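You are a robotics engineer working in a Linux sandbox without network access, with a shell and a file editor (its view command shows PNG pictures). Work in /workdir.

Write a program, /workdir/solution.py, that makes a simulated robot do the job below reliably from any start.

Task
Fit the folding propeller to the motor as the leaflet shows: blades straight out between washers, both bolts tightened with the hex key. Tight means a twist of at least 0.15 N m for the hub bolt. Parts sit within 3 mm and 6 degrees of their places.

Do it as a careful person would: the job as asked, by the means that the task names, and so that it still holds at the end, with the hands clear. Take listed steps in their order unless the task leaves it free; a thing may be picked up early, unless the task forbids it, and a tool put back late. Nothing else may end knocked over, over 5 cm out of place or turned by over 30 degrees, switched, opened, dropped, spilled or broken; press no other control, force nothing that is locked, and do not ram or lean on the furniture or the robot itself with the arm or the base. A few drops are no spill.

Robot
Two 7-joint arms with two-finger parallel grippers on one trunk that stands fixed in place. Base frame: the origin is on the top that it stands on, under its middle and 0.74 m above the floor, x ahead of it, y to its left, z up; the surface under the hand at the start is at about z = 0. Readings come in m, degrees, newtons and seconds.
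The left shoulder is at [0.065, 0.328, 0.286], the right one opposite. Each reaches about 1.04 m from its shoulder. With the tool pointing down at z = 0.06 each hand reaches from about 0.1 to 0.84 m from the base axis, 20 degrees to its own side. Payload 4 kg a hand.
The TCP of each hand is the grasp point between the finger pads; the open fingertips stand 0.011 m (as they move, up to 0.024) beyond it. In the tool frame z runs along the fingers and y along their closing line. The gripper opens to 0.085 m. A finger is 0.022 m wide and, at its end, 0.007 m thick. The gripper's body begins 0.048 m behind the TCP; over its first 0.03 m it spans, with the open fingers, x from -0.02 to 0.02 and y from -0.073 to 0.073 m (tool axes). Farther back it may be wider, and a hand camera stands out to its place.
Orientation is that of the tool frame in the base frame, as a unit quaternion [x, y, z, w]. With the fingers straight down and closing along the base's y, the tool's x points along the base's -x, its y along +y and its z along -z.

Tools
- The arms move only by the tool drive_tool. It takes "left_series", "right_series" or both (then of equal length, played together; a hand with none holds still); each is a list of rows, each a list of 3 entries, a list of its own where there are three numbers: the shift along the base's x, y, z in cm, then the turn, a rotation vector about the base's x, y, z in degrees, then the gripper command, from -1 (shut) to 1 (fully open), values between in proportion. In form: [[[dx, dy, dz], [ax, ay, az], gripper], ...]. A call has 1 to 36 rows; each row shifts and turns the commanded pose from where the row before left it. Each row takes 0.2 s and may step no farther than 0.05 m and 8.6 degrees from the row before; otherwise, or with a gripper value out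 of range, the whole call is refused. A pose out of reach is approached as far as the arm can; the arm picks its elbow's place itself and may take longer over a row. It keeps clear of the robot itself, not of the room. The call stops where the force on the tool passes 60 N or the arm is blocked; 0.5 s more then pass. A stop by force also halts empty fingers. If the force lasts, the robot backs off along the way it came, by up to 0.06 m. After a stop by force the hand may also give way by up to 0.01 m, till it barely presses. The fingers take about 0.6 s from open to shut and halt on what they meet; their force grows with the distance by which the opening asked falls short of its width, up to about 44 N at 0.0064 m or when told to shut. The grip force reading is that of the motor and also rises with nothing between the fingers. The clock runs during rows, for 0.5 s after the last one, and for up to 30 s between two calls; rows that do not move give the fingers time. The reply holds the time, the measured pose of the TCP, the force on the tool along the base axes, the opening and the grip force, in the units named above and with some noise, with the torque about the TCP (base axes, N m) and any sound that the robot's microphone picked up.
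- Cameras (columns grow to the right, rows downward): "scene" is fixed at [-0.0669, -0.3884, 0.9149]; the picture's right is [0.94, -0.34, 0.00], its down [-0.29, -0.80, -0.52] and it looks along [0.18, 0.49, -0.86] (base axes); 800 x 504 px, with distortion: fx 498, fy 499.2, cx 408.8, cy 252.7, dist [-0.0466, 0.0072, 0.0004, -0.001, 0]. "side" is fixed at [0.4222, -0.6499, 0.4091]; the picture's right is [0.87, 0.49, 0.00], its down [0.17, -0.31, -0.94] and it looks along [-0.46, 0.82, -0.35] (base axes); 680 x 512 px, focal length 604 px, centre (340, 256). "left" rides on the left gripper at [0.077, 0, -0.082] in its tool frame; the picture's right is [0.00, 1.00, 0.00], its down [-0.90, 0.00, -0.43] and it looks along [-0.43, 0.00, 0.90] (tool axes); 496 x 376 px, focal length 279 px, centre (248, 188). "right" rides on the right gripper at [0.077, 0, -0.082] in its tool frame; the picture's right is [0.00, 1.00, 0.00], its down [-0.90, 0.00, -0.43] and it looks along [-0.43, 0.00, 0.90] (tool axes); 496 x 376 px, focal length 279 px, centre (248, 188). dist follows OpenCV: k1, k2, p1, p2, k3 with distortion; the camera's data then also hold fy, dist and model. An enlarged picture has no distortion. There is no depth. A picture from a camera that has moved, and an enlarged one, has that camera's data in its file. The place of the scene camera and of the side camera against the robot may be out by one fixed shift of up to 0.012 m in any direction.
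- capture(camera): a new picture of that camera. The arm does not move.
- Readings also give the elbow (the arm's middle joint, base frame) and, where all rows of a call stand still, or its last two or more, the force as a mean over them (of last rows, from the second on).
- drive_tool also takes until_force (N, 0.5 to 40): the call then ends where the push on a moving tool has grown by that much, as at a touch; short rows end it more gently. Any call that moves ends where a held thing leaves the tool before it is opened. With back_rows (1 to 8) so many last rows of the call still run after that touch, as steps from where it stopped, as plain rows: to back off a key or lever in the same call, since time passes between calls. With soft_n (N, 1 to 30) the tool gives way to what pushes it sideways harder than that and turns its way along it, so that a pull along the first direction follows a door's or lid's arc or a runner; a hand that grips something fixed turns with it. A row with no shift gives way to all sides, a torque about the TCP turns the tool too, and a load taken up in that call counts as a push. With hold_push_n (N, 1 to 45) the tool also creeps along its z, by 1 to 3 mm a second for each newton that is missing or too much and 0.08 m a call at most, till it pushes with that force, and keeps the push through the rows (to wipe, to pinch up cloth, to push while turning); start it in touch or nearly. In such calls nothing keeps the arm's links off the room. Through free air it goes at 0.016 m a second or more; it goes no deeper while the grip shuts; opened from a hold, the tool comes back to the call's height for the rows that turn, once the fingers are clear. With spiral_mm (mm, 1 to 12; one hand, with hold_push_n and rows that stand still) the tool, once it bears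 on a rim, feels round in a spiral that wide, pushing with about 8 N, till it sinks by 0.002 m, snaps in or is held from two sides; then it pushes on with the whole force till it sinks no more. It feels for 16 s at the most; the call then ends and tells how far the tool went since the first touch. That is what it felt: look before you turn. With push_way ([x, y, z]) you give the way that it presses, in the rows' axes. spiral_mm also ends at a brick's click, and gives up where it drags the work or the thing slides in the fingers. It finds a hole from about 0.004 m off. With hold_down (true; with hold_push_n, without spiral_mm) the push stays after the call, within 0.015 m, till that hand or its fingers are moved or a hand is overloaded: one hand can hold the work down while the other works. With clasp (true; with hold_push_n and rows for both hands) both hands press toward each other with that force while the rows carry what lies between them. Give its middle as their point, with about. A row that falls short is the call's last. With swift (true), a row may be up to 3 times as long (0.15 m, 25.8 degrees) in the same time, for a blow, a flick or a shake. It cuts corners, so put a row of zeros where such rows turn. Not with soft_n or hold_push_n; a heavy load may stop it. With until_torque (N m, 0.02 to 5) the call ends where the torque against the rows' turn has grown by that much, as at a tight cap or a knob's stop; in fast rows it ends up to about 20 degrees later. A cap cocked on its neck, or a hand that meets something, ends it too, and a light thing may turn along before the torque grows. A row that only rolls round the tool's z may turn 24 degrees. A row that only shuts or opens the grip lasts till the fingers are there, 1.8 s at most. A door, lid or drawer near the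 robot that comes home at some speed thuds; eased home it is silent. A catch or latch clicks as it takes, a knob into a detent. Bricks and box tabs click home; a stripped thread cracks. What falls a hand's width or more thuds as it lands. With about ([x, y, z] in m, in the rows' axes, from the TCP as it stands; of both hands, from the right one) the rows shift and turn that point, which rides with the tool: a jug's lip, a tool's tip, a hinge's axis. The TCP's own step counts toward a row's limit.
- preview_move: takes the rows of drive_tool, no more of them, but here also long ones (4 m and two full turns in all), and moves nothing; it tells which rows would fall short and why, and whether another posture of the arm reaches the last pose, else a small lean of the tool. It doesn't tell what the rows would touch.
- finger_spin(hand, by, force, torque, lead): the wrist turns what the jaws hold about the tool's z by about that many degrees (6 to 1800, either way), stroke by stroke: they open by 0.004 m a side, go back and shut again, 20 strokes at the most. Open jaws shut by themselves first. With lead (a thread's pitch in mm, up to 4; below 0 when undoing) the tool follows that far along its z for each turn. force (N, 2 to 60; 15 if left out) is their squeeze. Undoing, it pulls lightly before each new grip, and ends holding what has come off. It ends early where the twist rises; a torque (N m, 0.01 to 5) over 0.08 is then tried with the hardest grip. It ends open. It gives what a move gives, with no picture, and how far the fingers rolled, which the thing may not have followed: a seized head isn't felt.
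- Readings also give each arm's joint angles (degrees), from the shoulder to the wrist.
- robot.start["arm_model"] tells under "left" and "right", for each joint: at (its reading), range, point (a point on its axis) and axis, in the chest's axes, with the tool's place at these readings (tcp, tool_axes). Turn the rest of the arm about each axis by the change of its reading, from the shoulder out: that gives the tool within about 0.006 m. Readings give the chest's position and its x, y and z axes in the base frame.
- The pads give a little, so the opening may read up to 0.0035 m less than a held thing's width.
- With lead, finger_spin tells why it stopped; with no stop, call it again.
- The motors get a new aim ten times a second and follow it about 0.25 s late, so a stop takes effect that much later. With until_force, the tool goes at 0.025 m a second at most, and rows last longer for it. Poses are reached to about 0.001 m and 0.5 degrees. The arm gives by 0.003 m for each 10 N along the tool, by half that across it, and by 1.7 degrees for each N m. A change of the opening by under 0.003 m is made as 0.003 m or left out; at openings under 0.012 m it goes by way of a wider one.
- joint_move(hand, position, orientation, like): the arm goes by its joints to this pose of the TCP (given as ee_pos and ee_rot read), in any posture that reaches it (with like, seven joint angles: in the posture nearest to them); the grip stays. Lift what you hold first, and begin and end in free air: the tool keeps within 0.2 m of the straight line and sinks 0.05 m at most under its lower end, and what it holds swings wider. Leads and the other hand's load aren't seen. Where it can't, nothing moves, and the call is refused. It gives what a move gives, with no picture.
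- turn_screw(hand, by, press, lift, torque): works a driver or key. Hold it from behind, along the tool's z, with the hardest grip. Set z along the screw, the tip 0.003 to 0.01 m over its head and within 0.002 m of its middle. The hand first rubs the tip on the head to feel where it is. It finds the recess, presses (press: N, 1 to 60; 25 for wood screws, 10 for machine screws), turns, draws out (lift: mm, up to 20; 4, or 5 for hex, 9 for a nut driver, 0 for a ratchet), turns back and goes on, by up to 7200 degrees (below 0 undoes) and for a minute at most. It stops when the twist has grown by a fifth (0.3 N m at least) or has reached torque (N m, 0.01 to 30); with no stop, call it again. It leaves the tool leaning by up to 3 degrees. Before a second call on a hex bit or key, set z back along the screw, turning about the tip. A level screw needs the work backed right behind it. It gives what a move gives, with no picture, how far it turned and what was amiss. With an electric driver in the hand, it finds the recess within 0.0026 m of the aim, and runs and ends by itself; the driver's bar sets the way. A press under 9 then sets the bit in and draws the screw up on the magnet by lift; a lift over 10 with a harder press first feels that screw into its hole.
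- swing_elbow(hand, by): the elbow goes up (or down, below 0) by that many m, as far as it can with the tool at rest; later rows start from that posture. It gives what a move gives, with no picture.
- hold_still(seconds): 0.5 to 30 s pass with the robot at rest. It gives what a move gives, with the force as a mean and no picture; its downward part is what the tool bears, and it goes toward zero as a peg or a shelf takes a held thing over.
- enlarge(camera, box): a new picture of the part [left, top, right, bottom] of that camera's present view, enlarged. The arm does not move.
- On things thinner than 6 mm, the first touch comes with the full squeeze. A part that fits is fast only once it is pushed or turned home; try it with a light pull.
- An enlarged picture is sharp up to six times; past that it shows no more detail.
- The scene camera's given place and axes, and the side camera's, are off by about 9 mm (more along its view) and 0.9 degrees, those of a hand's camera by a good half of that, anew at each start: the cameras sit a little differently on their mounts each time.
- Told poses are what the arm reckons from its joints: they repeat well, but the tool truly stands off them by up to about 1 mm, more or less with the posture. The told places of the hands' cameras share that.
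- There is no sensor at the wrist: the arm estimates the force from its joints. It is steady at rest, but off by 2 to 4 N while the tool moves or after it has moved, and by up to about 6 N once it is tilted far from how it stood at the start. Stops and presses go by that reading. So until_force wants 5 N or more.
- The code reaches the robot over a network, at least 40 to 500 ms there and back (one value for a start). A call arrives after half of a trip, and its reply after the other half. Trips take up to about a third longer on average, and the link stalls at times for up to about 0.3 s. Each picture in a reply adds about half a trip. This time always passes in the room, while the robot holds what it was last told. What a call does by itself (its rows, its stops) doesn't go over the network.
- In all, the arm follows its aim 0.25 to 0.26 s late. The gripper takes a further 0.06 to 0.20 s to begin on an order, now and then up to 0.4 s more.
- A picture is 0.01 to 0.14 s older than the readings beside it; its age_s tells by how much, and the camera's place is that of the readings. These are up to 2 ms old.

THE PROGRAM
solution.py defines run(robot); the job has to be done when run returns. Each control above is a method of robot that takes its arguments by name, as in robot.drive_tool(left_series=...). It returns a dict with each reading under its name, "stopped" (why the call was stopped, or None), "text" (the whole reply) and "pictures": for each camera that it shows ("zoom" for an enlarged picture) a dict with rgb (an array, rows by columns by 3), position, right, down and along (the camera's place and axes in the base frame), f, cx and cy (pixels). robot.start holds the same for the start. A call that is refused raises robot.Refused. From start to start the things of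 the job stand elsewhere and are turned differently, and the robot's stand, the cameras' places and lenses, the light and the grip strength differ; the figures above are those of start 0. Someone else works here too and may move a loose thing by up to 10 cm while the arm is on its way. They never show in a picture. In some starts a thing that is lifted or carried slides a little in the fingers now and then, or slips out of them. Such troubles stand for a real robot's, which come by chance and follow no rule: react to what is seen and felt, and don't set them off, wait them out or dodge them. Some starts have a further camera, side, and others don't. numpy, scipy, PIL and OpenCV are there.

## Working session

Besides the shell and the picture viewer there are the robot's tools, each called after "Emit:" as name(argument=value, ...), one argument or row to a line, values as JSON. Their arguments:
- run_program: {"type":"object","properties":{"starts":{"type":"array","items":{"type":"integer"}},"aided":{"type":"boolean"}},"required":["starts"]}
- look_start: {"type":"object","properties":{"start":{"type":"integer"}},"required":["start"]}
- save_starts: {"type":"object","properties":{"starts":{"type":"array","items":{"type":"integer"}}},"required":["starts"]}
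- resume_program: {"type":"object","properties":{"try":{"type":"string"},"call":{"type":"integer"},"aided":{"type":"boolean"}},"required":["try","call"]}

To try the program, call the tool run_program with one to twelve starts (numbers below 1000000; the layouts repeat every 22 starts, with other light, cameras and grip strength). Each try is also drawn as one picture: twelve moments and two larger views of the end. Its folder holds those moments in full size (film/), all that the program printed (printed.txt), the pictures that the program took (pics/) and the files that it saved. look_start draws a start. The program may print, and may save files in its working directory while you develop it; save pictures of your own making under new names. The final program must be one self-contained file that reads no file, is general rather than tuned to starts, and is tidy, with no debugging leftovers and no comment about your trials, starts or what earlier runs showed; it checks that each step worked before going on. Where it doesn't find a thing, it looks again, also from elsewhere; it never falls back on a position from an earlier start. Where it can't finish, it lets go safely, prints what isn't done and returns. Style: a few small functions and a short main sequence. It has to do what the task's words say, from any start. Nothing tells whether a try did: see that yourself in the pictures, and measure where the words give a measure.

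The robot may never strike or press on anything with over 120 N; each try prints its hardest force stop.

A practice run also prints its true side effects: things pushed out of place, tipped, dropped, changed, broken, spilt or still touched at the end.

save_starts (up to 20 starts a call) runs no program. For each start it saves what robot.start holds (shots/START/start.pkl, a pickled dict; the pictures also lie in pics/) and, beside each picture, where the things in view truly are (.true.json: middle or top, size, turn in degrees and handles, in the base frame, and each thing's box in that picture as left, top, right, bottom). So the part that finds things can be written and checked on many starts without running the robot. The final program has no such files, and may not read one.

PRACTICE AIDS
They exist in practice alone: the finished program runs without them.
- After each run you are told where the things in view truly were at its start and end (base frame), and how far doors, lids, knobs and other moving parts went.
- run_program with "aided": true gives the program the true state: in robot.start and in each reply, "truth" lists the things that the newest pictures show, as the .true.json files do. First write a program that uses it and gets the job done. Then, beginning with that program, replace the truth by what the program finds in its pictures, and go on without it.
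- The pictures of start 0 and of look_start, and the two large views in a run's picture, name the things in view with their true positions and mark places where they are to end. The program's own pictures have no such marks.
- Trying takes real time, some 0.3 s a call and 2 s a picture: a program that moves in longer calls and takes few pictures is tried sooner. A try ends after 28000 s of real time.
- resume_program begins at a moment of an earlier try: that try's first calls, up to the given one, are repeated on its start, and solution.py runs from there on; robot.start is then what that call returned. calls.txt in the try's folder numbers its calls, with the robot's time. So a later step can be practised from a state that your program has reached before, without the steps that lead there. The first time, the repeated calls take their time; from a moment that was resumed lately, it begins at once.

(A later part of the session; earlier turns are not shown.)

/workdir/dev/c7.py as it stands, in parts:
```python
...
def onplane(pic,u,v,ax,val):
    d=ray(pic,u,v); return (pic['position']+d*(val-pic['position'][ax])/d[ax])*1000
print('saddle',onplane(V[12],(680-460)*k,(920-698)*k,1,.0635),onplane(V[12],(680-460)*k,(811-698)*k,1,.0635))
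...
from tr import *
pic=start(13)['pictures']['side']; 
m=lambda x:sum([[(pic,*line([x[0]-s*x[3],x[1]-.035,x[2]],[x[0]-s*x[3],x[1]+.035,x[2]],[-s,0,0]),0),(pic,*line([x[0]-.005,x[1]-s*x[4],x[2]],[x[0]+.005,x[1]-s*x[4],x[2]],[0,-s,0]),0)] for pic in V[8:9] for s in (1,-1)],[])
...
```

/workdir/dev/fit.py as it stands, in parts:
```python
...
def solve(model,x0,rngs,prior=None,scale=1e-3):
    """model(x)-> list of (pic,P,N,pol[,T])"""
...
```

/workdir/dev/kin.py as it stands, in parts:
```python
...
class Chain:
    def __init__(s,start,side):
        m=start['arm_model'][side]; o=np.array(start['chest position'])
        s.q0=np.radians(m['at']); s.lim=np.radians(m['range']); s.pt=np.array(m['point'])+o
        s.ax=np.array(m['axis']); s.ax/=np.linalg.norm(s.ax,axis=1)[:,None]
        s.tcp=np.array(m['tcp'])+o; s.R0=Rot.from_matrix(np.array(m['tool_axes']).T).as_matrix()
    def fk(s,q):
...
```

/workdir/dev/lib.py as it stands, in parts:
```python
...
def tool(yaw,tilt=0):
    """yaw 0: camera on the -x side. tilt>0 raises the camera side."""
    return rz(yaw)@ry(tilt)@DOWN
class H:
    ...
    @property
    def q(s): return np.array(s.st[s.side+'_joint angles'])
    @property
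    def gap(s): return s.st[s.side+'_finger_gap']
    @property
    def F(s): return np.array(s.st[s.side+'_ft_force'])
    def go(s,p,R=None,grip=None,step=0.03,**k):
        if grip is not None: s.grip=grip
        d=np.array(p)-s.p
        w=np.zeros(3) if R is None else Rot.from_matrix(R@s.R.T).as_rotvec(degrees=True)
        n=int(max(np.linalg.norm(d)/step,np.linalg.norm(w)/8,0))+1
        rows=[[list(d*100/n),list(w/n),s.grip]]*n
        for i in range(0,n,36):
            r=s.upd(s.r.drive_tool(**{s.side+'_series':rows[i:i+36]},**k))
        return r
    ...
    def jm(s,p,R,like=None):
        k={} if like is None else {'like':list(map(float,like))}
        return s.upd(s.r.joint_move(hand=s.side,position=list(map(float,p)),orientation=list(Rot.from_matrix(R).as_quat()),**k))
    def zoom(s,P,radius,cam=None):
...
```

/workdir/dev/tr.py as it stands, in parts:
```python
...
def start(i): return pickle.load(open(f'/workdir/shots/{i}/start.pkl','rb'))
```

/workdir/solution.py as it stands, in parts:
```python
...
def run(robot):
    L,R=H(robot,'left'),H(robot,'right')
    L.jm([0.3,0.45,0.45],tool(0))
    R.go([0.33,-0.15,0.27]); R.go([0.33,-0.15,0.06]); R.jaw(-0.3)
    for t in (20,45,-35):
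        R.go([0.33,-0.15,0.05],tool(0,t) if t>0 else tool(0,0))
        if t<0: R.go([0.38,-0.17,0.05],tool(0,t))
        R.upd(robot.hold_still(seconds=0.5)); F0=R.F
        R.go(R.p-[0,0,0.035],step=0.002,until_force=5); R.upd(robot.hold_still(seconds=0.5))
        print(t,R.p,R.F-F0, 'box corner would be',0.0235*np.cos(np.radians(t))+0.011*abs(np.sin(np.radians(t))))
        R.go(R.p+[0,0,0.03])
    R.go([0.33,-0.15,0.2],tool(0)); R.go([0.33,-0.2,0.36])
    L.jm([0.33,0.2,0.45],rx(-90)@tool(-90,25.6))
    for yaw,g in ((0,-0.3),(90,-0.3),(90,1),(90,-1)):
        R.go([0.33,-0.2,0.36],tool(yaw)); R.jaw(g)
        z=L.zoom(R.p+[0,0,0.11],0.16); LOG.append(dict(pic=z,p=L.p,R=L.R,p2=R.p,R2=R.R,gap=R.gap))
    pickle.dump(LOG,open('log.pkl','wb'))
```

View /tmp/a.png

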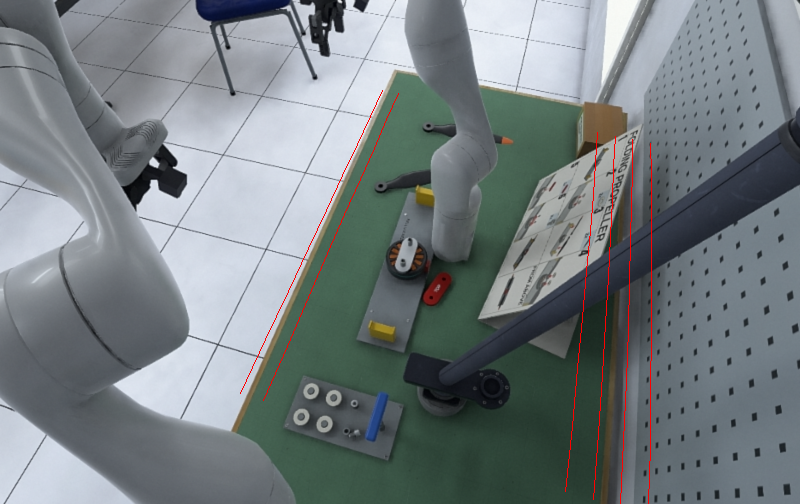

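```bash
cd /workdir/dev
mkdir -p src; cat > src/a_geometry.py <<'E'
"""Fits the folding propeller to the motor and tightens both bolts with the hex key.

Lengths are in mm and angles in degrees. A pose is a 4 x 4 matrix in the base frame.
The sections: geometry, shapes, pictures, arms, room, planning, handling, key work, main.
"""
from collections import namedtuple
from itertools import product

import cv2
import numpy as np
from numpy.linalg import inv, norm
from scipy.spatial import ConvexHull
from scipy.spatial.transform import Rotation


class Trouble(Exception):
    """A step did not work."""


# ---------------------------------------------------------------- geometry

def pose(place=(0, 0, 0), turn=(0, 0, 0)):
    T = np.eye(4)
    T[:3, :3] = Rotation.from_rotvec(turn, degrees=True).as_matrix()
    T[:3, 3] = place
    return T


def at(x=0.0, y=0.0, z=0.0, yaw=0.0):
    c, s = np.cos(np.radians(yaw)), np.sin(np.radians(yaw))
    return np.array([[c, -s, 0, x], [s, c, 0, y], [0, 0, 1, z], [0, 0, 0, 1.0]])


def put(T, points):
    return np.asarray(points, float) @ T[:3, :3].T + T[:3, 3]


def nudged(T, step):
    """T shifted by step[:3] and turned about its own origin by step[3:], in the base axes."""
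    N = pose(turn=step[3:]) @ T
    N[:3, 3] = T[:3, 3] + step[:3]
    return N


def step_between(A, B):
    """The step that nudges pose A into pose B."""
    turn = Rotation.from_matrix(B[:3, :3] @ A[:3, :3].T).as_rotvec(degrees=True)
    return np.r_[B[:3, 3] - A[:3, 3], turn]


def distance(A, B):
    return norm(A[:3, 3] - B[:3, 3])


def heading(vector):
    return np.degrees(np.arctan2(vector[1], vector[0]))


def slant(T):
    """How far the pose's z axis is from straight up."""
    return np.degrees(np.arccos(np.clip(T[2, 2], -1, 1)))


def pointing_down(tilt):
    """The tool turned fingers down, the camera on the -x side and raised by the tilt."""
    return pose(turn=(0, 180 + tilt, 0))


def rotations(axis, angles):
    """Rotation matrices about one axis, for many angles."""
    K, a = np.cross(np.eye(3), axis), np.radians(angles)[:, None, None]
    return np.eye(3) + np.sin(a) * K + (1 - np.cos(a)) * (K @ K)


def circle(radius, z, x=0.0, y=0.0, corners=32):
    a = np.linspace(0, 2 * np.pi, corners, endpoint=False)
    return np.c_[x + radius * np.cos(a), y + radius * np.sin(a), np.full(corners, float(z))]


def oval(z):
    """The outline that the hub's bar and the clamp plate share."""
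    rim = circle(17, z, corners=36) @ at(yaw=5)[:3, :3].T
    rim[:, 0] += POST * np.sign(rim[:, 0])
    return rim


def prism(rim, bottom):
    return np.vstack([rim, rim * (1, 1, 0) + (0, 0, bottom)])


def rod(radius, bottom, top, x=0.0, y=0.0):
    return prism(circle(radius, top, x, y), bottom)


def block(xs, ys, zs):
    return np.array(list(product(xs, ys, zs)), float)


def skin(solid, spacing):
    """Points all over the surface of a convex solid."""
    points = []
    for a, b, c in solid[ConvexHull(solid).simplices]:
        t = np.linspace(0, 1, int(2 * max(norm(b - a), norm(c - a), norm(c - b)) / spacing) + 2)
        u, v = (w.reshape(-1, 1) for w in np.meshgrid(t, t))
        points.append((a + u * (b - a) + v * (c - a))[(u + v)[:, 0] <= 1.0001])
    points = np.vstack(points)
    return points[np.unique(np.round(points / spacing), axis=0, return_index=True)[1]]


def bounds(solids, rounding=0.0):
    """Rows of middle, half size and corner radius of the box round each solid."""
    return np.array([[*(s.max(0) + s.min(0)) / 2, *np.ptp(s, axis=0) / 2, rounding] for s in solids])


def box_distance(points, boxes):
    """For each point, how far it is from the nearest of the boxes."""
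    out = np.maximum(np.abs(points[:, None] - boxes[:, :3]) - boxes[:, 3:6], 0)
    return (np.sqrt((out * out).sum(2)) - boxes[:, 6]).min(1)


def beads(a, b, radius):
    """A row of balls (x, y, z, radius) from a to b."""
    count = int(norm(np.subtract(b, a)) / (0.45 * radius)) + 2
    return np.c_[np.linspace(a, b, count), np.full(count, float(radius))]


E
cat > src/b_shapes.py <<'E'
# ---------------------------------------------------------------- shapes

POST = 27.0         # from the motor's axis to each post
REST = 177.0        # from the motor's axis to each blade rest
BAR_TOP, POST_TOP, RIG_TOP, TRAY_TOP = 52.3, 70.3, 9.0, 5.0
WASHER_THICK, ROOT_THICK, PLATE_THICK = 2.5, 9.0, 8.0
SHANK, BOLT_LONG, PITCH = 12.0, 20.0, 1.25
KEY_LONG = 122.0
PEGS = [at(x, y, 15.0) for x in (-103, -150) for y in (-25, 25)]     # in the tray's frame
SLEEVES = [at(-60, y, TRAY_TOP) for y in (-25, 25)]


class Shape:
    """A rigid thing, as convex solids, and the edges by which a picture shows it.

    rims: closed edges, each with 1 if it is brighter inside, -1 if darker, 0 if either.
    outlined: the solids whose silhouette counts as an edge too.
    spins: the turns about z that leave the thing looking the same.
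    """

    def __init__(self, name, solids, rims=(), outlined=(), spins=(0,), spacing=3.0):
        self.name, self.solids, self.rims, self.outlined, self.spins = name, solids, rims, outlined, spins
        self.boxes = bounds(solids) if solids else None
        self.points = np.vstack([skin(s, spacing) for s in solids]) if solids else None

    def placed(self, T):
        return [put(T, s) for s in self.solids]


def blade_solids():
    """The root ring, then the twisted airfoil piece by piece: x, half width, edge heights."""
    stations = [(13, 9.3, 4.5, 4.5), (35, 11, 4, 5.5), (60, 20, 1, 10), (90, 22, 1, 10.5),
                (130, 20, 2, 8.5), (204, 12, 3.5, 6), (225, 8, 4, 5.5), (235, 3, 4.5, 5)]
    cuts = [np.array([(x, -w, low), (x, 0, 2), (x, w, high), (x, 0, 8)]) for x, w, low, high in stations]
    return [rod(16, 0, ROOT_THICK)] + [np.vstack(pair) for pair in zip(cuts, cuts[1:])]


def rig_solids():
    bar = [prism(oval(BAR_TOP), 42)] + [rod(6.5, BAR_TOP, POST_TOP, x) for x in (-POST, POST)]
    motor = [rod(46, RIG_TOP, 42), block((-8, 8), (-54, 54), (RIG_TOP, 30))]
    rests = [block((x - 8, x + 8), (-26, 26), (RIG_TOP, 54)) for x in (-REST, REST)]
    lips = [block((x - 8, x + 8), (y - 2, y + 2), (54, 60)) for x in (-REST, REST) for y in (-24, 24)]
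    return bar + motor + rests + lips


def tray_solids():
    pegs = [rod(6.5, TRAY_TOP, 18, *T[:2, 3]) for T in PEGS]
    sleeves = [rod(6.5, TRAY_TOP, 12.5, *T[:2, 3]) for T in SLEEVES]
    return pegs + sleeves + [rod(6.5, TRAY_TOP, 45)]


ROUND = tuple(range(0, 360, 15))
BOLT_SOLIDS = [rod(6.5, SHANK, BOLT_LONG), np.vstack([rod(3.9, 1.2, SHANK), circle(2.8, 0)])]
KEY_SOLIDS = [block((-40, 40), (-9, 9), (KEY_LONG - 18, KEY_LONG)), rod(3.2, 0, KEY_LONG - 18)]
LEAFLET_FACE = np.array([(0, -210, 0), (0, 210, 0), (185, 210, 265), (185, -210, 265)], float)

WASHER = Shape("washer", [rod(15, 0, WASHER_THICK)], spins=ROUND,
               rims=[(circle(15, WASHER_THICK), 1), (circle(7, WASHER_THICK), -1)])
BLADE = Shape("blade", blade_solids(), rims=[(circle(6.9, ROOT_THICK), 0), (circle(16, ROOT_THICK), 0)],
              outlined=blade_solids()[1:], spacing=4)
PLATE = Shape("clamp plate", [prism(oval(PLATE_THICK), 0)], spins=(0, 180),
              rims=[(oval(PLATE_THICK), 0)] + [(circle(4.3, PLATE_THICK, x), 0) for x in (-POST, POST)])
BOLT = Shape("bolt", BOLT_SOLIDS, rims=[(circle(6.45, BOLT_LONG), 0)], outlined=BOLT_SOLIDS, spins=ROUND, spacing=2)
KEY = Shape("hex key", KEY_SOLIDS, outlined=KEY_SOLIDS, spins=(0, 180))
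RIG = Shape("motor", rig_solids(), rims=[(oval(BAR_TOP), 1)], spacing=4)
TRAY = Shape("tray", tray_solids(), rims=[(block((-176, 30), (-50, 50), (TRAY_TOP,))[[0, 1, 3, 2]], 0)])
LEAFLET = Shape("leaflet", [np.vstack([LEAFLET_FACE, LEAFLET_FACE * (1, 1, 0)])], spacing=20)


def finger_reach(gap):
    """How far the fingertips stand beyond the TCP."""
    return np.interp(gap, (0, 21, 30, 42.4, 64.5, 85.3), (24, 24, 23.5, 22.3, 18, 11))


def finger_solids(gap):
    """Pads, finger backs and lower links, in the tool's frame."""
    g, tip = gap / 2, finger_reach(gap)
    sizes = [(11, 6.5, 38, 0), (8, 13, 45, 6), (14, 31, 62, 39)]
    return [block((-x, x), (side * g, side * (g + thick)), (tip - back, tip - front))
            for x, thick, back, front in sizes for side in (-1, 1)]


def hand_boxes(gap):
    """The whole hand up to the wrist, in the tool's frame."""
    tip, wide = finger_reach(gap), 61 + 0.14 * gap
    waist = (gap / 2 + 31 + wide) / 2
    body = [block((-19, 19), (-waist, waist), (tip - 76, tip - 60)), block((-8, 8), (-wide, wide), (-92, tip - 74)),
            block((-19, 19), (-42, 42), (-100, -48)), block((-53, -30), (-16, 16), (-120, -81)),
            block((37, 97), (-14, 14), (-118, -82)), block((30, 79), (-44, 44), (-168, -134))]
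    tubes = [(0, 0, -195, 0, 0, 65, 38), (0, 0, -295, 0, 0, 15, 46)]
    return np.vstack([bounds(finger_solids(gap) + body), tubes])


def pad_marks(gap):
    """The light flanks of both pads, as the hand's camera sees them."""
    tip = finger_reach(gap) - 3.8
    flanks = [block((11,), (s * (gap / 2 + 1.37), s * (gap / 2 + 6.38)), (tip - 33.8, tip)) for s in (-1, 1)]
    return Shape("fingers", [], rims=[(flank[[0, 1, 3, 2]], 0) for flank in flanks])


MAST = np.vstack([beads((0, 0, -10), (0, 0, 15), 50), beads((0, 0, 50), (0, 0, 80), 42),
                  beads((-110, -18, 100), (55, -18, 100), 15), beads((-110, 18, 100), (55, 18, 100), 15),
                  beads((-10, 0, 110), (-170, 0, 730), 23), beads((-170, 0, 730), (-170, 0, 850), 25),
                  beads((-130, -60, 880), (-130, 60, 880), 90)])


E
cat > src/c_pictures.py <<'E'
# ---------------------------------------------------------------- pictures

Fit = namedtuple("Fit", "pose quality seen")    # quality: share of the edges in view that were found


class View:
    """One picture with the pose of its camera (x right, y down, z along the view)."""

    def __init__(self, picture, camera):
        self.rgb, self.camera = np.asarray(picture["rgb"]), camera
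        self.focal, self.centre = picture["f"], np.array([picture["cx"], picture["cy"]]) - 0.5
        self.size = np.array(self.rgb.shape[1::-1])
        self.smooth = cv2.GaussianBlur(np.sqrt(self.rgb.astype(np.float32) * 255), (0, 0), 0.9)
        self.hand = []      # solids of the hand that took it

    def project(self, points):
        p = (points - self.camera[:3, 3]) @ self.camera[:3, :3]
        return p[..., :2] / np.maximum(p[..., 2:], 5) * self.focal + self.centre

    def ground(self, pixel, z):
        """The point at height z that a pixel shows."""
        ray = self.camera[:3, :3] @ np.r_[(pixel - self.centre) / self.focal, 1]
        return self.camera[:3, 3] + ray * (z - self.camera[2, 3]) / ray[2]

    def scale(self, point):
        """Pixels for each mm at a point."""
        return self.focal / max(5, (point - self.camera[:3, 3]) @ self.camera[:3, 2])

    def sample(self, image, pixels):
        pixels = pixels.astype(np.float32)
        return cv2.remap(image, pixels[..., 0], pixels[..., 1], cv2.INTER_LINEAR, borderMode=cv2.BORDER_REPLICATE)

    def cover(self, solids, rim=3):
        """A mask of the pixels that the solids hide, with a rim round them."""
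        mask = np.zeros(self.rgb.shape[:2], np.uint8)
        for solid in solids:
            cv2.fillConvexPoly(mask, cv2.convexHull(self.project(solid).clip(-9999, 9999).astype(np.int32)), 1)
        return cv2.dilate(mask, np.ones((2 * rim + 1,) * 2, np.uint8))

    def shows(self, points, mask):
        pixels = self.project(points)
        inside = ((pixels > 3) & (pixels < self.size - 4)).all(-1)
        column, row = np.moveaxis(np.where(inside[..., None], pixels, 0).astype(int), -1, 0)
        return inside & (mask[row, column] == 0)

    def plan_view(self, middle, half, z, pixel=1.0):
        """The picture redrawn as seen from straight above at height z: colours, points, validity."""
        steps = np.arange(-half, half, pixel)
        x, y = np.meshgrid(middle[0] + steps, middle[1] + steps, indexing="ij")
        points = np.stack([x, y, np.full_like(x, z)], -1)
        return self.sample(self.rgb, self.project(points)), points, self.shows(points, self.cover(self.hand))


def along_loop(view, T, loop, polarity):
    """Rows of point, outward direction in the picture and polarity, every few pixels round a loop."""
    pixels = view.project(put(T, loop)).clip(-3000, 3000)
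    sides = np.roll(pixels, -1, 0) - pixels
    lengths = norm(sides, axis=1) + 1e-9
    ends = np.cumsum(lengths)
    marks = np.arange(0.5, ends[-1], np.clip(ends[-1] / 60, 2, 5))
    i = np.searchsorted(ends, marks)
    share = 1 - (ends[i] - marks) / lengths[i]
    points = loop[i] + share[:, None] * (np.roll(loop, -1, 0)[i] - loop[i])
    way = np.sign(np.sum(pixels[:, 0] * sides[:, 1] - pixels[:, 1] * sides[:, 0]))
    return np.c_[points, way * sides[i, ::-1] * (1, -1) / lengths[i, None], np.full(len(i), polarity)]


def model_edges(view, shape, T, mask):
    """The edges of a shape at pose T that the view should show."""
    facing = shape.solids == [] or T[:3, 2] @ (view.camera[:3, 3] - T[:3, 3]) > 0.25 * distance(view.camera, T)
    rows = [along_loop(view, T, loop, polarity) for loop, polarity in shape.rims if facing]
    hulls = [view.project(put(T, solid)).astype(np.float32) for solid in shape.outlined]
    whole = view.cover(shape.placed(T), 0) if hulls else None
    for solid, pixels in zip(shape.outlined, hulls):
        edge = along_loop(view, T, solid[cv2.convexHull(pixels, returnPoints=False)[:, 0]], 0)
        if len(edge):
            beyond = view.project(put(T, edge[:, :3])) + 3 * edge[:, 3:5]
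            rows.append(edge[view.sample(whole, beyond[None])[0] == 0])
    rows = np.vstack(rows + [np.zeros((0, 6))])
    return rows[view.shows(put(T, rows[:, :3]), mask)]


def contrast(change, polarity):
    """Edge strength from the colour change outward, counting only the right sense."""
    return norm(change, axis=-1) * (polarity * change.sum(-1) <= 0)


def nearest_edges(view, pixels, rows, span):
    """For each model point, the offset to the likeliest edge within span pixels, and its strength."""
    steps = np.arange(-span - 1.5, span + 1.6, 0.5)
    profile = view.sample(view.smooth, pixels[:, None] + steps[:, None] * rows[:, None, 3:5])
    power = contrast(profile[:, 4:] - profile[:, :-4], rows[:, 5:]) / 2
    left, middle, right, steps = power[:, :-2], power[:, 1:-1], power[:, 2:], steps[3:-3]
    peak = (middle >= left) & (middle > right)
    best = np.argmax(peak * np.sqrt(middle) * np.exp(-0.5 * (steps / span) ** 2), 1)
    a, b, c, is_peak = (v[np.arange(len(best)), best] for v in (left, middle, right, peak))
    return steps[best] + 0.25 * (a - c) / np.minimum(a - 2 * b + c, -1e-6), b * is_peak


def slide(view, shape, T, mask, reach):
    """Slides a shape over the picture by up to reach mm. Gives its best score and pose."""
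    rows = model_edges(view, shape, T, mask)
    if len(rows) < 12:
        return 0.0, T
    rows = rows[::len(rows) // 90 + 1]
    middle = put(T, rows[:, :3]).mean(0)
    span = reach * view.scale(middle)
    stride = max(1.0, span / 16)
    steps = np.arange(-int(span / stride), int(span / stride) + 1) * stride
    shifts = np.array(list(product(steps, steps)))
    pixels, across = view.project(put(T, rows[:, :3])) + shifts[:, None], rows[:, 3:5] * max(1.2, 0.75 * stride)
    change = view.sample(view.smooth, pixels + across) - view.sample(view.smooth, pixels - across)
    power = contrast(change, rows[:, 5])
    scores = (power / (power + 25)).mean(1) * (1 - 0.15 * (norm(shifts, axis=1) / max(span, 1)) ** 2)
    best = np.argmax(scores)
    ray = middle - view.camera[:3, 3]
    sideways = view.camera[:3, :2] @ shifts[best] / view.scale(middle)
    if ray[2] < -0.5 * norm(ray):
        sideways -= ray * sideways[2] / ray[2]
    return scores[best], at(*sideways) @ T


def refine(view, shape, T, mask, doubt, spans=(6, 3, 2)):
    """Pulls a pose onto the picture's edges. doubt: its uncertainty, as a step of six numbers."""
    step, stiffness = np.zeros(6), np.diag(1 / np.square(doubt))
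    for span in (*spans, None):
        rows = model_edges(view, shape, nudged(T, step), mask)
        if len(rows) < 12:
            return Fit(T, 0.0, len(rows))

        def offsets(s):
            return (view.project(put(nudged(T, s), rows[:, :3])) * rows[:, 3:5]).sum(1)

        found, power = nearest_edges(view, view.project(put(nudged(T, step), rows[:, :3])), rows, span or 3)
        if span is None:
            return Fit(nudged(T, step), np.mean((abs(found) < 1.3) & (power > 2.5)), len(rows))
        wanted = offsets(step) + found
        for _ in range(5):
            error = offsets(step) - wanted
            slope = np.stack([(offsets(step + d) - wanted - error) / 0.01 for d in 0.01 * np.eye(6)], 1)
            weight = power / (power + 6) / (1 + (error / (0.25 * span)) ** 2) * min(1, 60 / len(rows)) * 2
            step = step - np.linalg.solve(slope.T * weight @ slope + stiffness,
                                          slope.T * weight @ error + stiffness @ step)


def match(view, shape, guesses, reach, doubt, hidden=()):
    """The best fit of a shape within reach mm of any of the guessed poses."""
    mask = view.cover([*view.hand, *hidden])
    trials = sorted((slide(view, shape, T, mask, reach) for T in guesses), key=lambda trial: -trial[0])
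    return max((refine(view, shape, T, mask, doubt) for _, T in trials[:3]), key=lambda fit: fit.quality)


E
cat > src/d_arms.py <<'E'
# ---------------------------------------------------------------- arms

OPEN = 85.0
PARKED = np.array([32.0, -32, 95, 75, -25, 95, 0])      # upper arm leaning away from the work


def camera_pose(picture):
    T = np.eye(4)
    T[:3, :3] = Rotation.from_matrix(np.c_[picture["right"], picture["down"], picture["along"]]).as_matrix()
    T[:3, 3] = 1000 * np.asarray(picture["position"])
    return T


class Chain:
    """Forward and inverse kinematics of one arm."""

    def __init__(self, start, side):
        model, chest = start["arm_model"][side], 1000 * np.array(start["chest position"])
        self.read_at, self.limits = np.array(model["at"]), np.array(model["range"])
        self.pivots = 1000 * np.array(model["point"]) + chest
        self.axes = np.array(model["axis"]) / norm(model["axis"], axis=1)[:, None]
        self.tool = pose(1000 * np.array(model["tcp"]) + chest,
                         Rotation.from_matrix(np.transpose(model["tool_axes"])).as_rotvec(degrees=True))
        (self.upright,), (pivots,), (axes,) = self.forward(np.zeros((1, 7)))
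        self.senses = np.sign(axes.sum(1))
        self.shoulder = np.r_[pivots[0, :2], pivots[1, 2]]
        self.lengths = np.diff([*pivots[[1, 3, 5], 2], self.upright[2, 3]])

    def forward(self, postures):
        """Tool poses, joint places and joint axes for rows of joint angles."""
        T, pivots, axes = np.tile(np.eye(4), (len(postures), 1, 1)), [], []
        for pivot, axis, angles in zip(self.pivots, self.axes, (postures - self.read_at).T):
            pivots.append(T[:, :3, :3] @ pivot + T[:, :3, 3])
            axes.append(T[:, :3, :3] @ axis)
            T[:, :3, :3] = T[:, :3, :3] @ rotations(axis, angles)
            T[:, :3, 3] = pivots[-1] - T[:, :3, :3] @ pivot
        return T @ self.tool, np.stack(pivots, 1), np.stack(axes, 1)

    def postures(self, T, swivels=np.arange(-75, 76, 15)):
        """Joint angles that reach T, for each elbow swivel and branch, or None beyond reach."""
        upper, fore, hand = self.lengths
        wrist = T[:3, 3] - hand * T[:3, 2] - self.shoulder
        line = wrist / norm(wrist)
        foot = (upper ** 2 - fore ** 2 + wrist @ wrist) / (2 * norm(wrist))
        if abs(foot) >= upper:
            return None
        up = np.array([-1e-3, 0, 1]) - line[2] * line
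        elbow = foot * line + np.sqrt(upper ** 2 - foot ** 2) * rotations(line, swivels) @ (up / norm(up))
        y, z, rows = (0, 1, 0), (0, 0, 1), []
        for front in (1, -1):
            q1, q2 = heading(front * elbow.T), front * np.degrees(np.arccos(elbow[:, 2] / upper))
            R = rotations(z, q1) @ rotations(y, q2)
            forearm = np.einsum("nji,nj->in", R, wrist - elbow)
            q3, q4 = heading(forearm), np.degrees(np.arctan2(norm(forearm[:2], axis=0), forearm[2]))
            W = (R @ rotations(z, q3) @ rotations(y, q4)).transpose(0, 2, 1) @ T[:3, :3] @ self.upright[:3, :3].T
            for bend in (1, -1):
                q6 = bend * np.degrees(np.arccos(W[:, 2, 2].clip(-1, 1)))
                rows.append(np.c_[q1, q2, q3, q4, heading(bend * W[:, :2, 2].T), q6,
                                  heading(bend * (W[:, 2, :2] * (-1, 1)).T)])
        return np.vstack(rows) * self.senses

    def slack(self, postures):
        """How far each posture is from the nearest end of a joint."""
        return np.minimum(postures - self.limits[:, 0], self.limits[:, 1] - postures).min(-1)

    def column(self):
        """Balls for the base and shoulder, which never move."""
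        x, y, z = self.shoulder
        return np.vstack([beads((x, y, 0), (x, y, z), 47), beads((x - 35, y, 20), (x - 35, y, 70), 33)])

    def links(self, postures):
        """Balls for the upper arm (the first eight) and the forearm, for each posture."""
        pivots = self.forward(postures)[1]
        upper = np.linspace(pivots[:, 1], pivots[:, 3], 9, axis=1)[:, 1:]
        fore = np.linspace(pivots[:, 3], pivots[:, 5], 8, axis=1)[:, 1:]
        radii = np.r_[56, 52, 48, 48, 48, 48, 52, 60, 52, 46, 42, 42, 42, 44, 48]
        return np.dstack([np.hstack([upper, fore]), np.tile(radii, (len(postures), 1))])


class Arm:
    """One arm with its gripper and camera."""

    def __init__(self, robot, side):
        self.robot, self.side, self.chain = robot, side, Chain(robot.start, side)
        self.grip = 1.0
        self.part, self.in_hand = None, None        # what it holds, and its pose in the tool's frame
        self.note(robot.start)
        self.told_mount = self.mount = inv(self.tool) @ camera_pose(robot.start["pictures"][side])

    def note(self, reply):
        def read(name):
            return np.array(reply[f"{self.side}_{name}"], float)

        self.tool = pose(1000 * read("ee_pos"), Rotation.from_quat(read("ee_rot")).as_rotvec(degrees=True))
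        self.joints, self.gap = read("joint angles"), 1000 * read("finger_gap")
        self.force, self.moment = read("ft_force"), read("moment")

    def call(self, control, **arguments):
        """Runs a control. Gives why it was stopped, or None."""
        reply = getattr(self.robot, control)(**arguments)
        self.note(reply)
        return reply["stopped"]

    def rows(self, steps):
        return {f"{self.side}_series": [[(s[:3] / 10).tolist(), s[3:].tolist(), self.grip] for s in np.array(steps, float)]}

    def drive(self, steps, **options):
        return self.call("drive_tool", **self.rows(steps), **options)

    def move(self, T, stride=12.0, **options):
        """Goes straight to the pose T, by at most stride mm in each row."""
        step = step_between(self.tool, T)
        count = min(36, int(max(norm(step[:3]) / stride, norm(step[3:]) / 5)) + 1)
        return self.drive([step / count] * count, **options)

    def can_pass(self, poses):
        """Asks the robot whether the tool can go through these poses from where it is."""
        steps = [step_between(a, b) for a, b in zip([self.tool, *poses], poses)]
        return "fall short" not in self.robot.preview_move(**self.rows(steps))["text"]

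    def swing(self, posture):
        T = self.chain.forward(posture[None])[0][0]
        return self.call("joint_move", hand=self.side, position=(T[:3, 3] / 1000).tolist(),
                         orientation=Rotation.from_matrix(T[:3, :3]).as_quat().tolist(), like=posture.tolist())

    def jaws(self, gap):
        self.grip = float(np.clip(2 * gap / OPEN - 1, -1, 1))
        self.drive([np.zeros(6)])

    def view(self, picture):
        self.tool = camera_pose(picture) @ inv(self.told_mount)
        view = View(picture, self.tool @ self.mount)
        view.hand = [put(self.tool, solid) for solid in finger_solids(self.gap)]
        return view

    def snap(self):
        return self.view(self.robot.capture(camera=self.side)["pictures"][self.side])

    def zoom(self, point, radius):
        """An enlarged picture of what lies within radius of a point."""
        whole = self.wide_view
        whole.camera = self.tool @ self.mount
        half = whole.size / whole.size[1] * np.clip(radius * whole.scale(point), 32, whole.size[1] / 2 - 1)
        middle = np.clip(whole.project(np.asarray(point, float)), half, whole.size - half)
        box = np.r_[middle - half, middle + half].round().astype(int).tolist()
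        return self.view(self.robot.enlarge(camera=self.side, box=box)["pictures"]["zoom"])

    def calibrate(self):
        """Finds how the camera really sits on the hand, from how it sees the finger pads."""
        self.wide_view = self.snap()
        for gap in (66, 54, 76):
            self.jaws(gap)
            self.call("hold_still", seconds=0.5)
            view = self.zoom(self.tool[:3, 3], gap / 2 + 8)
            view.hand, marks = [], pad_marks(self.gap)
            guesses = [at(*view.camera[:3, 2] * depth) @ self.tool for depth in range(-10, 11, 2)]
            fit = match(view, marks, guesses, 11, (4, 4, 4, 0.7, 0.7, 0.7))
            if fit.quality > 0.8:
                self.mount = inv(fit.pose) @ view.camera
                return
        raise Trouble(f"the {self.side} camera does not show the fingers clearly")


E
cat > build.py <<'E'
import glob
s=''.join(open(f).read() for f in sorted(glob.glob('/workdir/dev/src/*.py')))
open('/workdir/dev/sol.py','w').write(s.rstrip('\n')+'\n')
E
python3 build.py; time python3 -c "
from sol import *; import tr
np.set_printoptions(precision=1,suppress=True,linewidth=150)
for s in (WASHER,BLADE,PLATE,BOLT,KEY,RIG,TRAY,LEAFLET): print(s.name,len(s.points),end='; ')
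for side in ('left','right'):
    c=Chain(tr.start(0),side); T,P,A=c.forward(PARKED[None]); print(T[0],P[0,[3,5]])
    q=c.postures(at(200,100,100,30)@pointing_down(20)); print(abs(c.forward(q)[0]-at(200,100,100,30)@pointing_down(20)).max(0))
"
```

```text
washer 202; blade 1245; clamp plate 862; bolt 284; hex key 988; motor 3866; tray 738; leaflet 941; [[  0.4   0.5   0.8 237.1]
 [  0.9  -0.3  -0.3 658.6]
 [  0.1   0.8  -0.5 536.4]
 [  0.    0.    0.    1. ]] [[-118.   455.3  645.9]
 [  -8.3  744.1  704.5]]
[[ 0.   0.   0.  17. ]
 [ 0.   0.   0.  21. ]
 [ 0.   0.   0.  11.6]
 [ 0.   0.   0.   0. ]]
[[   0.4   -0.5    0.8  237. ]
 [  -0.9   -0.3    0.3 -659.3]
 [   0.1   -0.8   -0.5  536.4]
 [   0.     0.     0.     1. ]] [[-118.  -456.1  645.9]
 [  -8.4 -745.   704.4]]
[[ 0.   0.   0.  22.5]
 [ 0.   0.   0.  12.5]
 [ 0.   0.   0.  12.2]
 [ 0.   0.   0.   0. ]]
real	0m0.956s
user	0m0.945s
sys	0m0.072s
```

```bash
cd /workdir; ls -la dev dev/src runs | head -80; wc -l dev/src/*.py
```

```text
dev:
total 120
drwxr-xr-x 4 agent agent  4096 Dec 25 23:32 .
drwxr-xr-x 7 agent agent  4096 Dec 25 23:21 ..
drwxr-xr-x 2 agent agent  4096 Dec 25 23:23 __pycache__
-rw-r--r-- 1 agent agent   149 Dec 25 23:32 build.py
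-rw-r--r-- 1 agent agent   872 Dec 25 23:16 c1.py
-rw-r--r-- 1 agent agent  1440 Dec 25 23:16 c2.py
-rw-r--r-- 1 agent agent   847 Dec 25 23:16 c3.py
-rw-r--r-- 1 agent agent  1020 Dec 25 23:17 c4.py
-rw-r--r-- 1 agent agent  1328 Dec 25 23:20 c5.py
-rw-r--r-- 1 agent agent  2502 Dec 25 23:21 c6.py
-rw-r--r-- 1 agent agent  2064 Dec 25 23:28 c7.py
-rw-r--r-- 1 agent agent   176 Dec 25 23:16 cal8.npy
-rw-r--r-- 1 agent agent   176 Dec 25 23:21 calL.npy
-rw-r--r-- 1 agent agent   176 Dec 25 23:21 calR.npy
-rw-r--r-- 1 agent agent  2446 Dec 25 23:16 fit.py
-rw-r--r-- 1 agent agent   716 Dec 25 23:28 g1.py
-rw-r--r-- 1 agent agent  2524 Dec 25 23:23 kin.py
-rw-r--r-- 1 agent agent  3650 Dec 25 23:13 lib.py
-rw-r--r-- 1 agent agent  1360 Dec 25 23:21 m1.py
-rw-r--r-- 1 agent agent   642 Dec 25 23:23 m2.py
-rw-r--r-- 1 agent agent  1341 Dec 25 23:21 motors.pkl
-rw-r--r-- 1 agent agent 25450 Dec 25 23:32 sol.py
drwxr-xr-x 2 agent agent  4096 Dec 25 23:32 src
-rw-r--r-- 1 agent agent   320 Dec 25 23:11 tr.py

dev/src:
total 36
drwxr-xr-x 2 agent agent 4096 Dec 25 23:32 .
drwxr-xr-x 4 agent agent 4096 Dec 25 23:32 ..
-rw-r--r-- 1 agent agent 3971 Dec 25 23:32 a_geometry.py
-rw-r--r-- 1 agent agent 5466 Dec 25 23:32 b_shapes.py
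-rw-r--r-- 1 agent agent 7897 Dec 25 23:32 c_pictures.py
-rw-r--r-- 1 agent agent 8118 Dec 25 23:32 d_arms.py

runs:
total 48
drwxr-xr-x 12 agent agent 4096 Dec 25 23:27 .
drwxr-xr-x  7 agent agent 4096 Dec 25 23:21 ..
drwxr-xr-x  4 agent agent 4096 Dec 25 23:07 002_start1
drwxr-xr-x  4 agent agent 4096 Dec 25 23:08 003_start10
drwxr-xr-x  3 agent agent 4096 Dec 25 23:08 004_start2
drwxr-xr-x  4 agent agent 4096 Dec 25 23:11 006_start0
drwxr-xr-x  4 agent agent 4096 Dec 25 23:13 007_start0
drwxr-xr-x  4 agent agent 4096 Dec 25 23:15 008_start0
drwxr-xr-x  4 agent agent 4096 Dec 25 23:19 009_start0
drwxr-xr-x  4 agent agent 4096 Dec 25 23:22 010_start0
drwxr-xr-x  4 agent agent 4096 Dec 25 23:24 011_start0
drwxr-xr-x  4 agent agent 4096 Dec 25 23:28 012_start0
  126 dev/src/a_geometry.py
  106 dev/src/b_shapes.py
  152 dev/src/c_pictures.py
  163 dev/src/d_arms.py
  547 total
```

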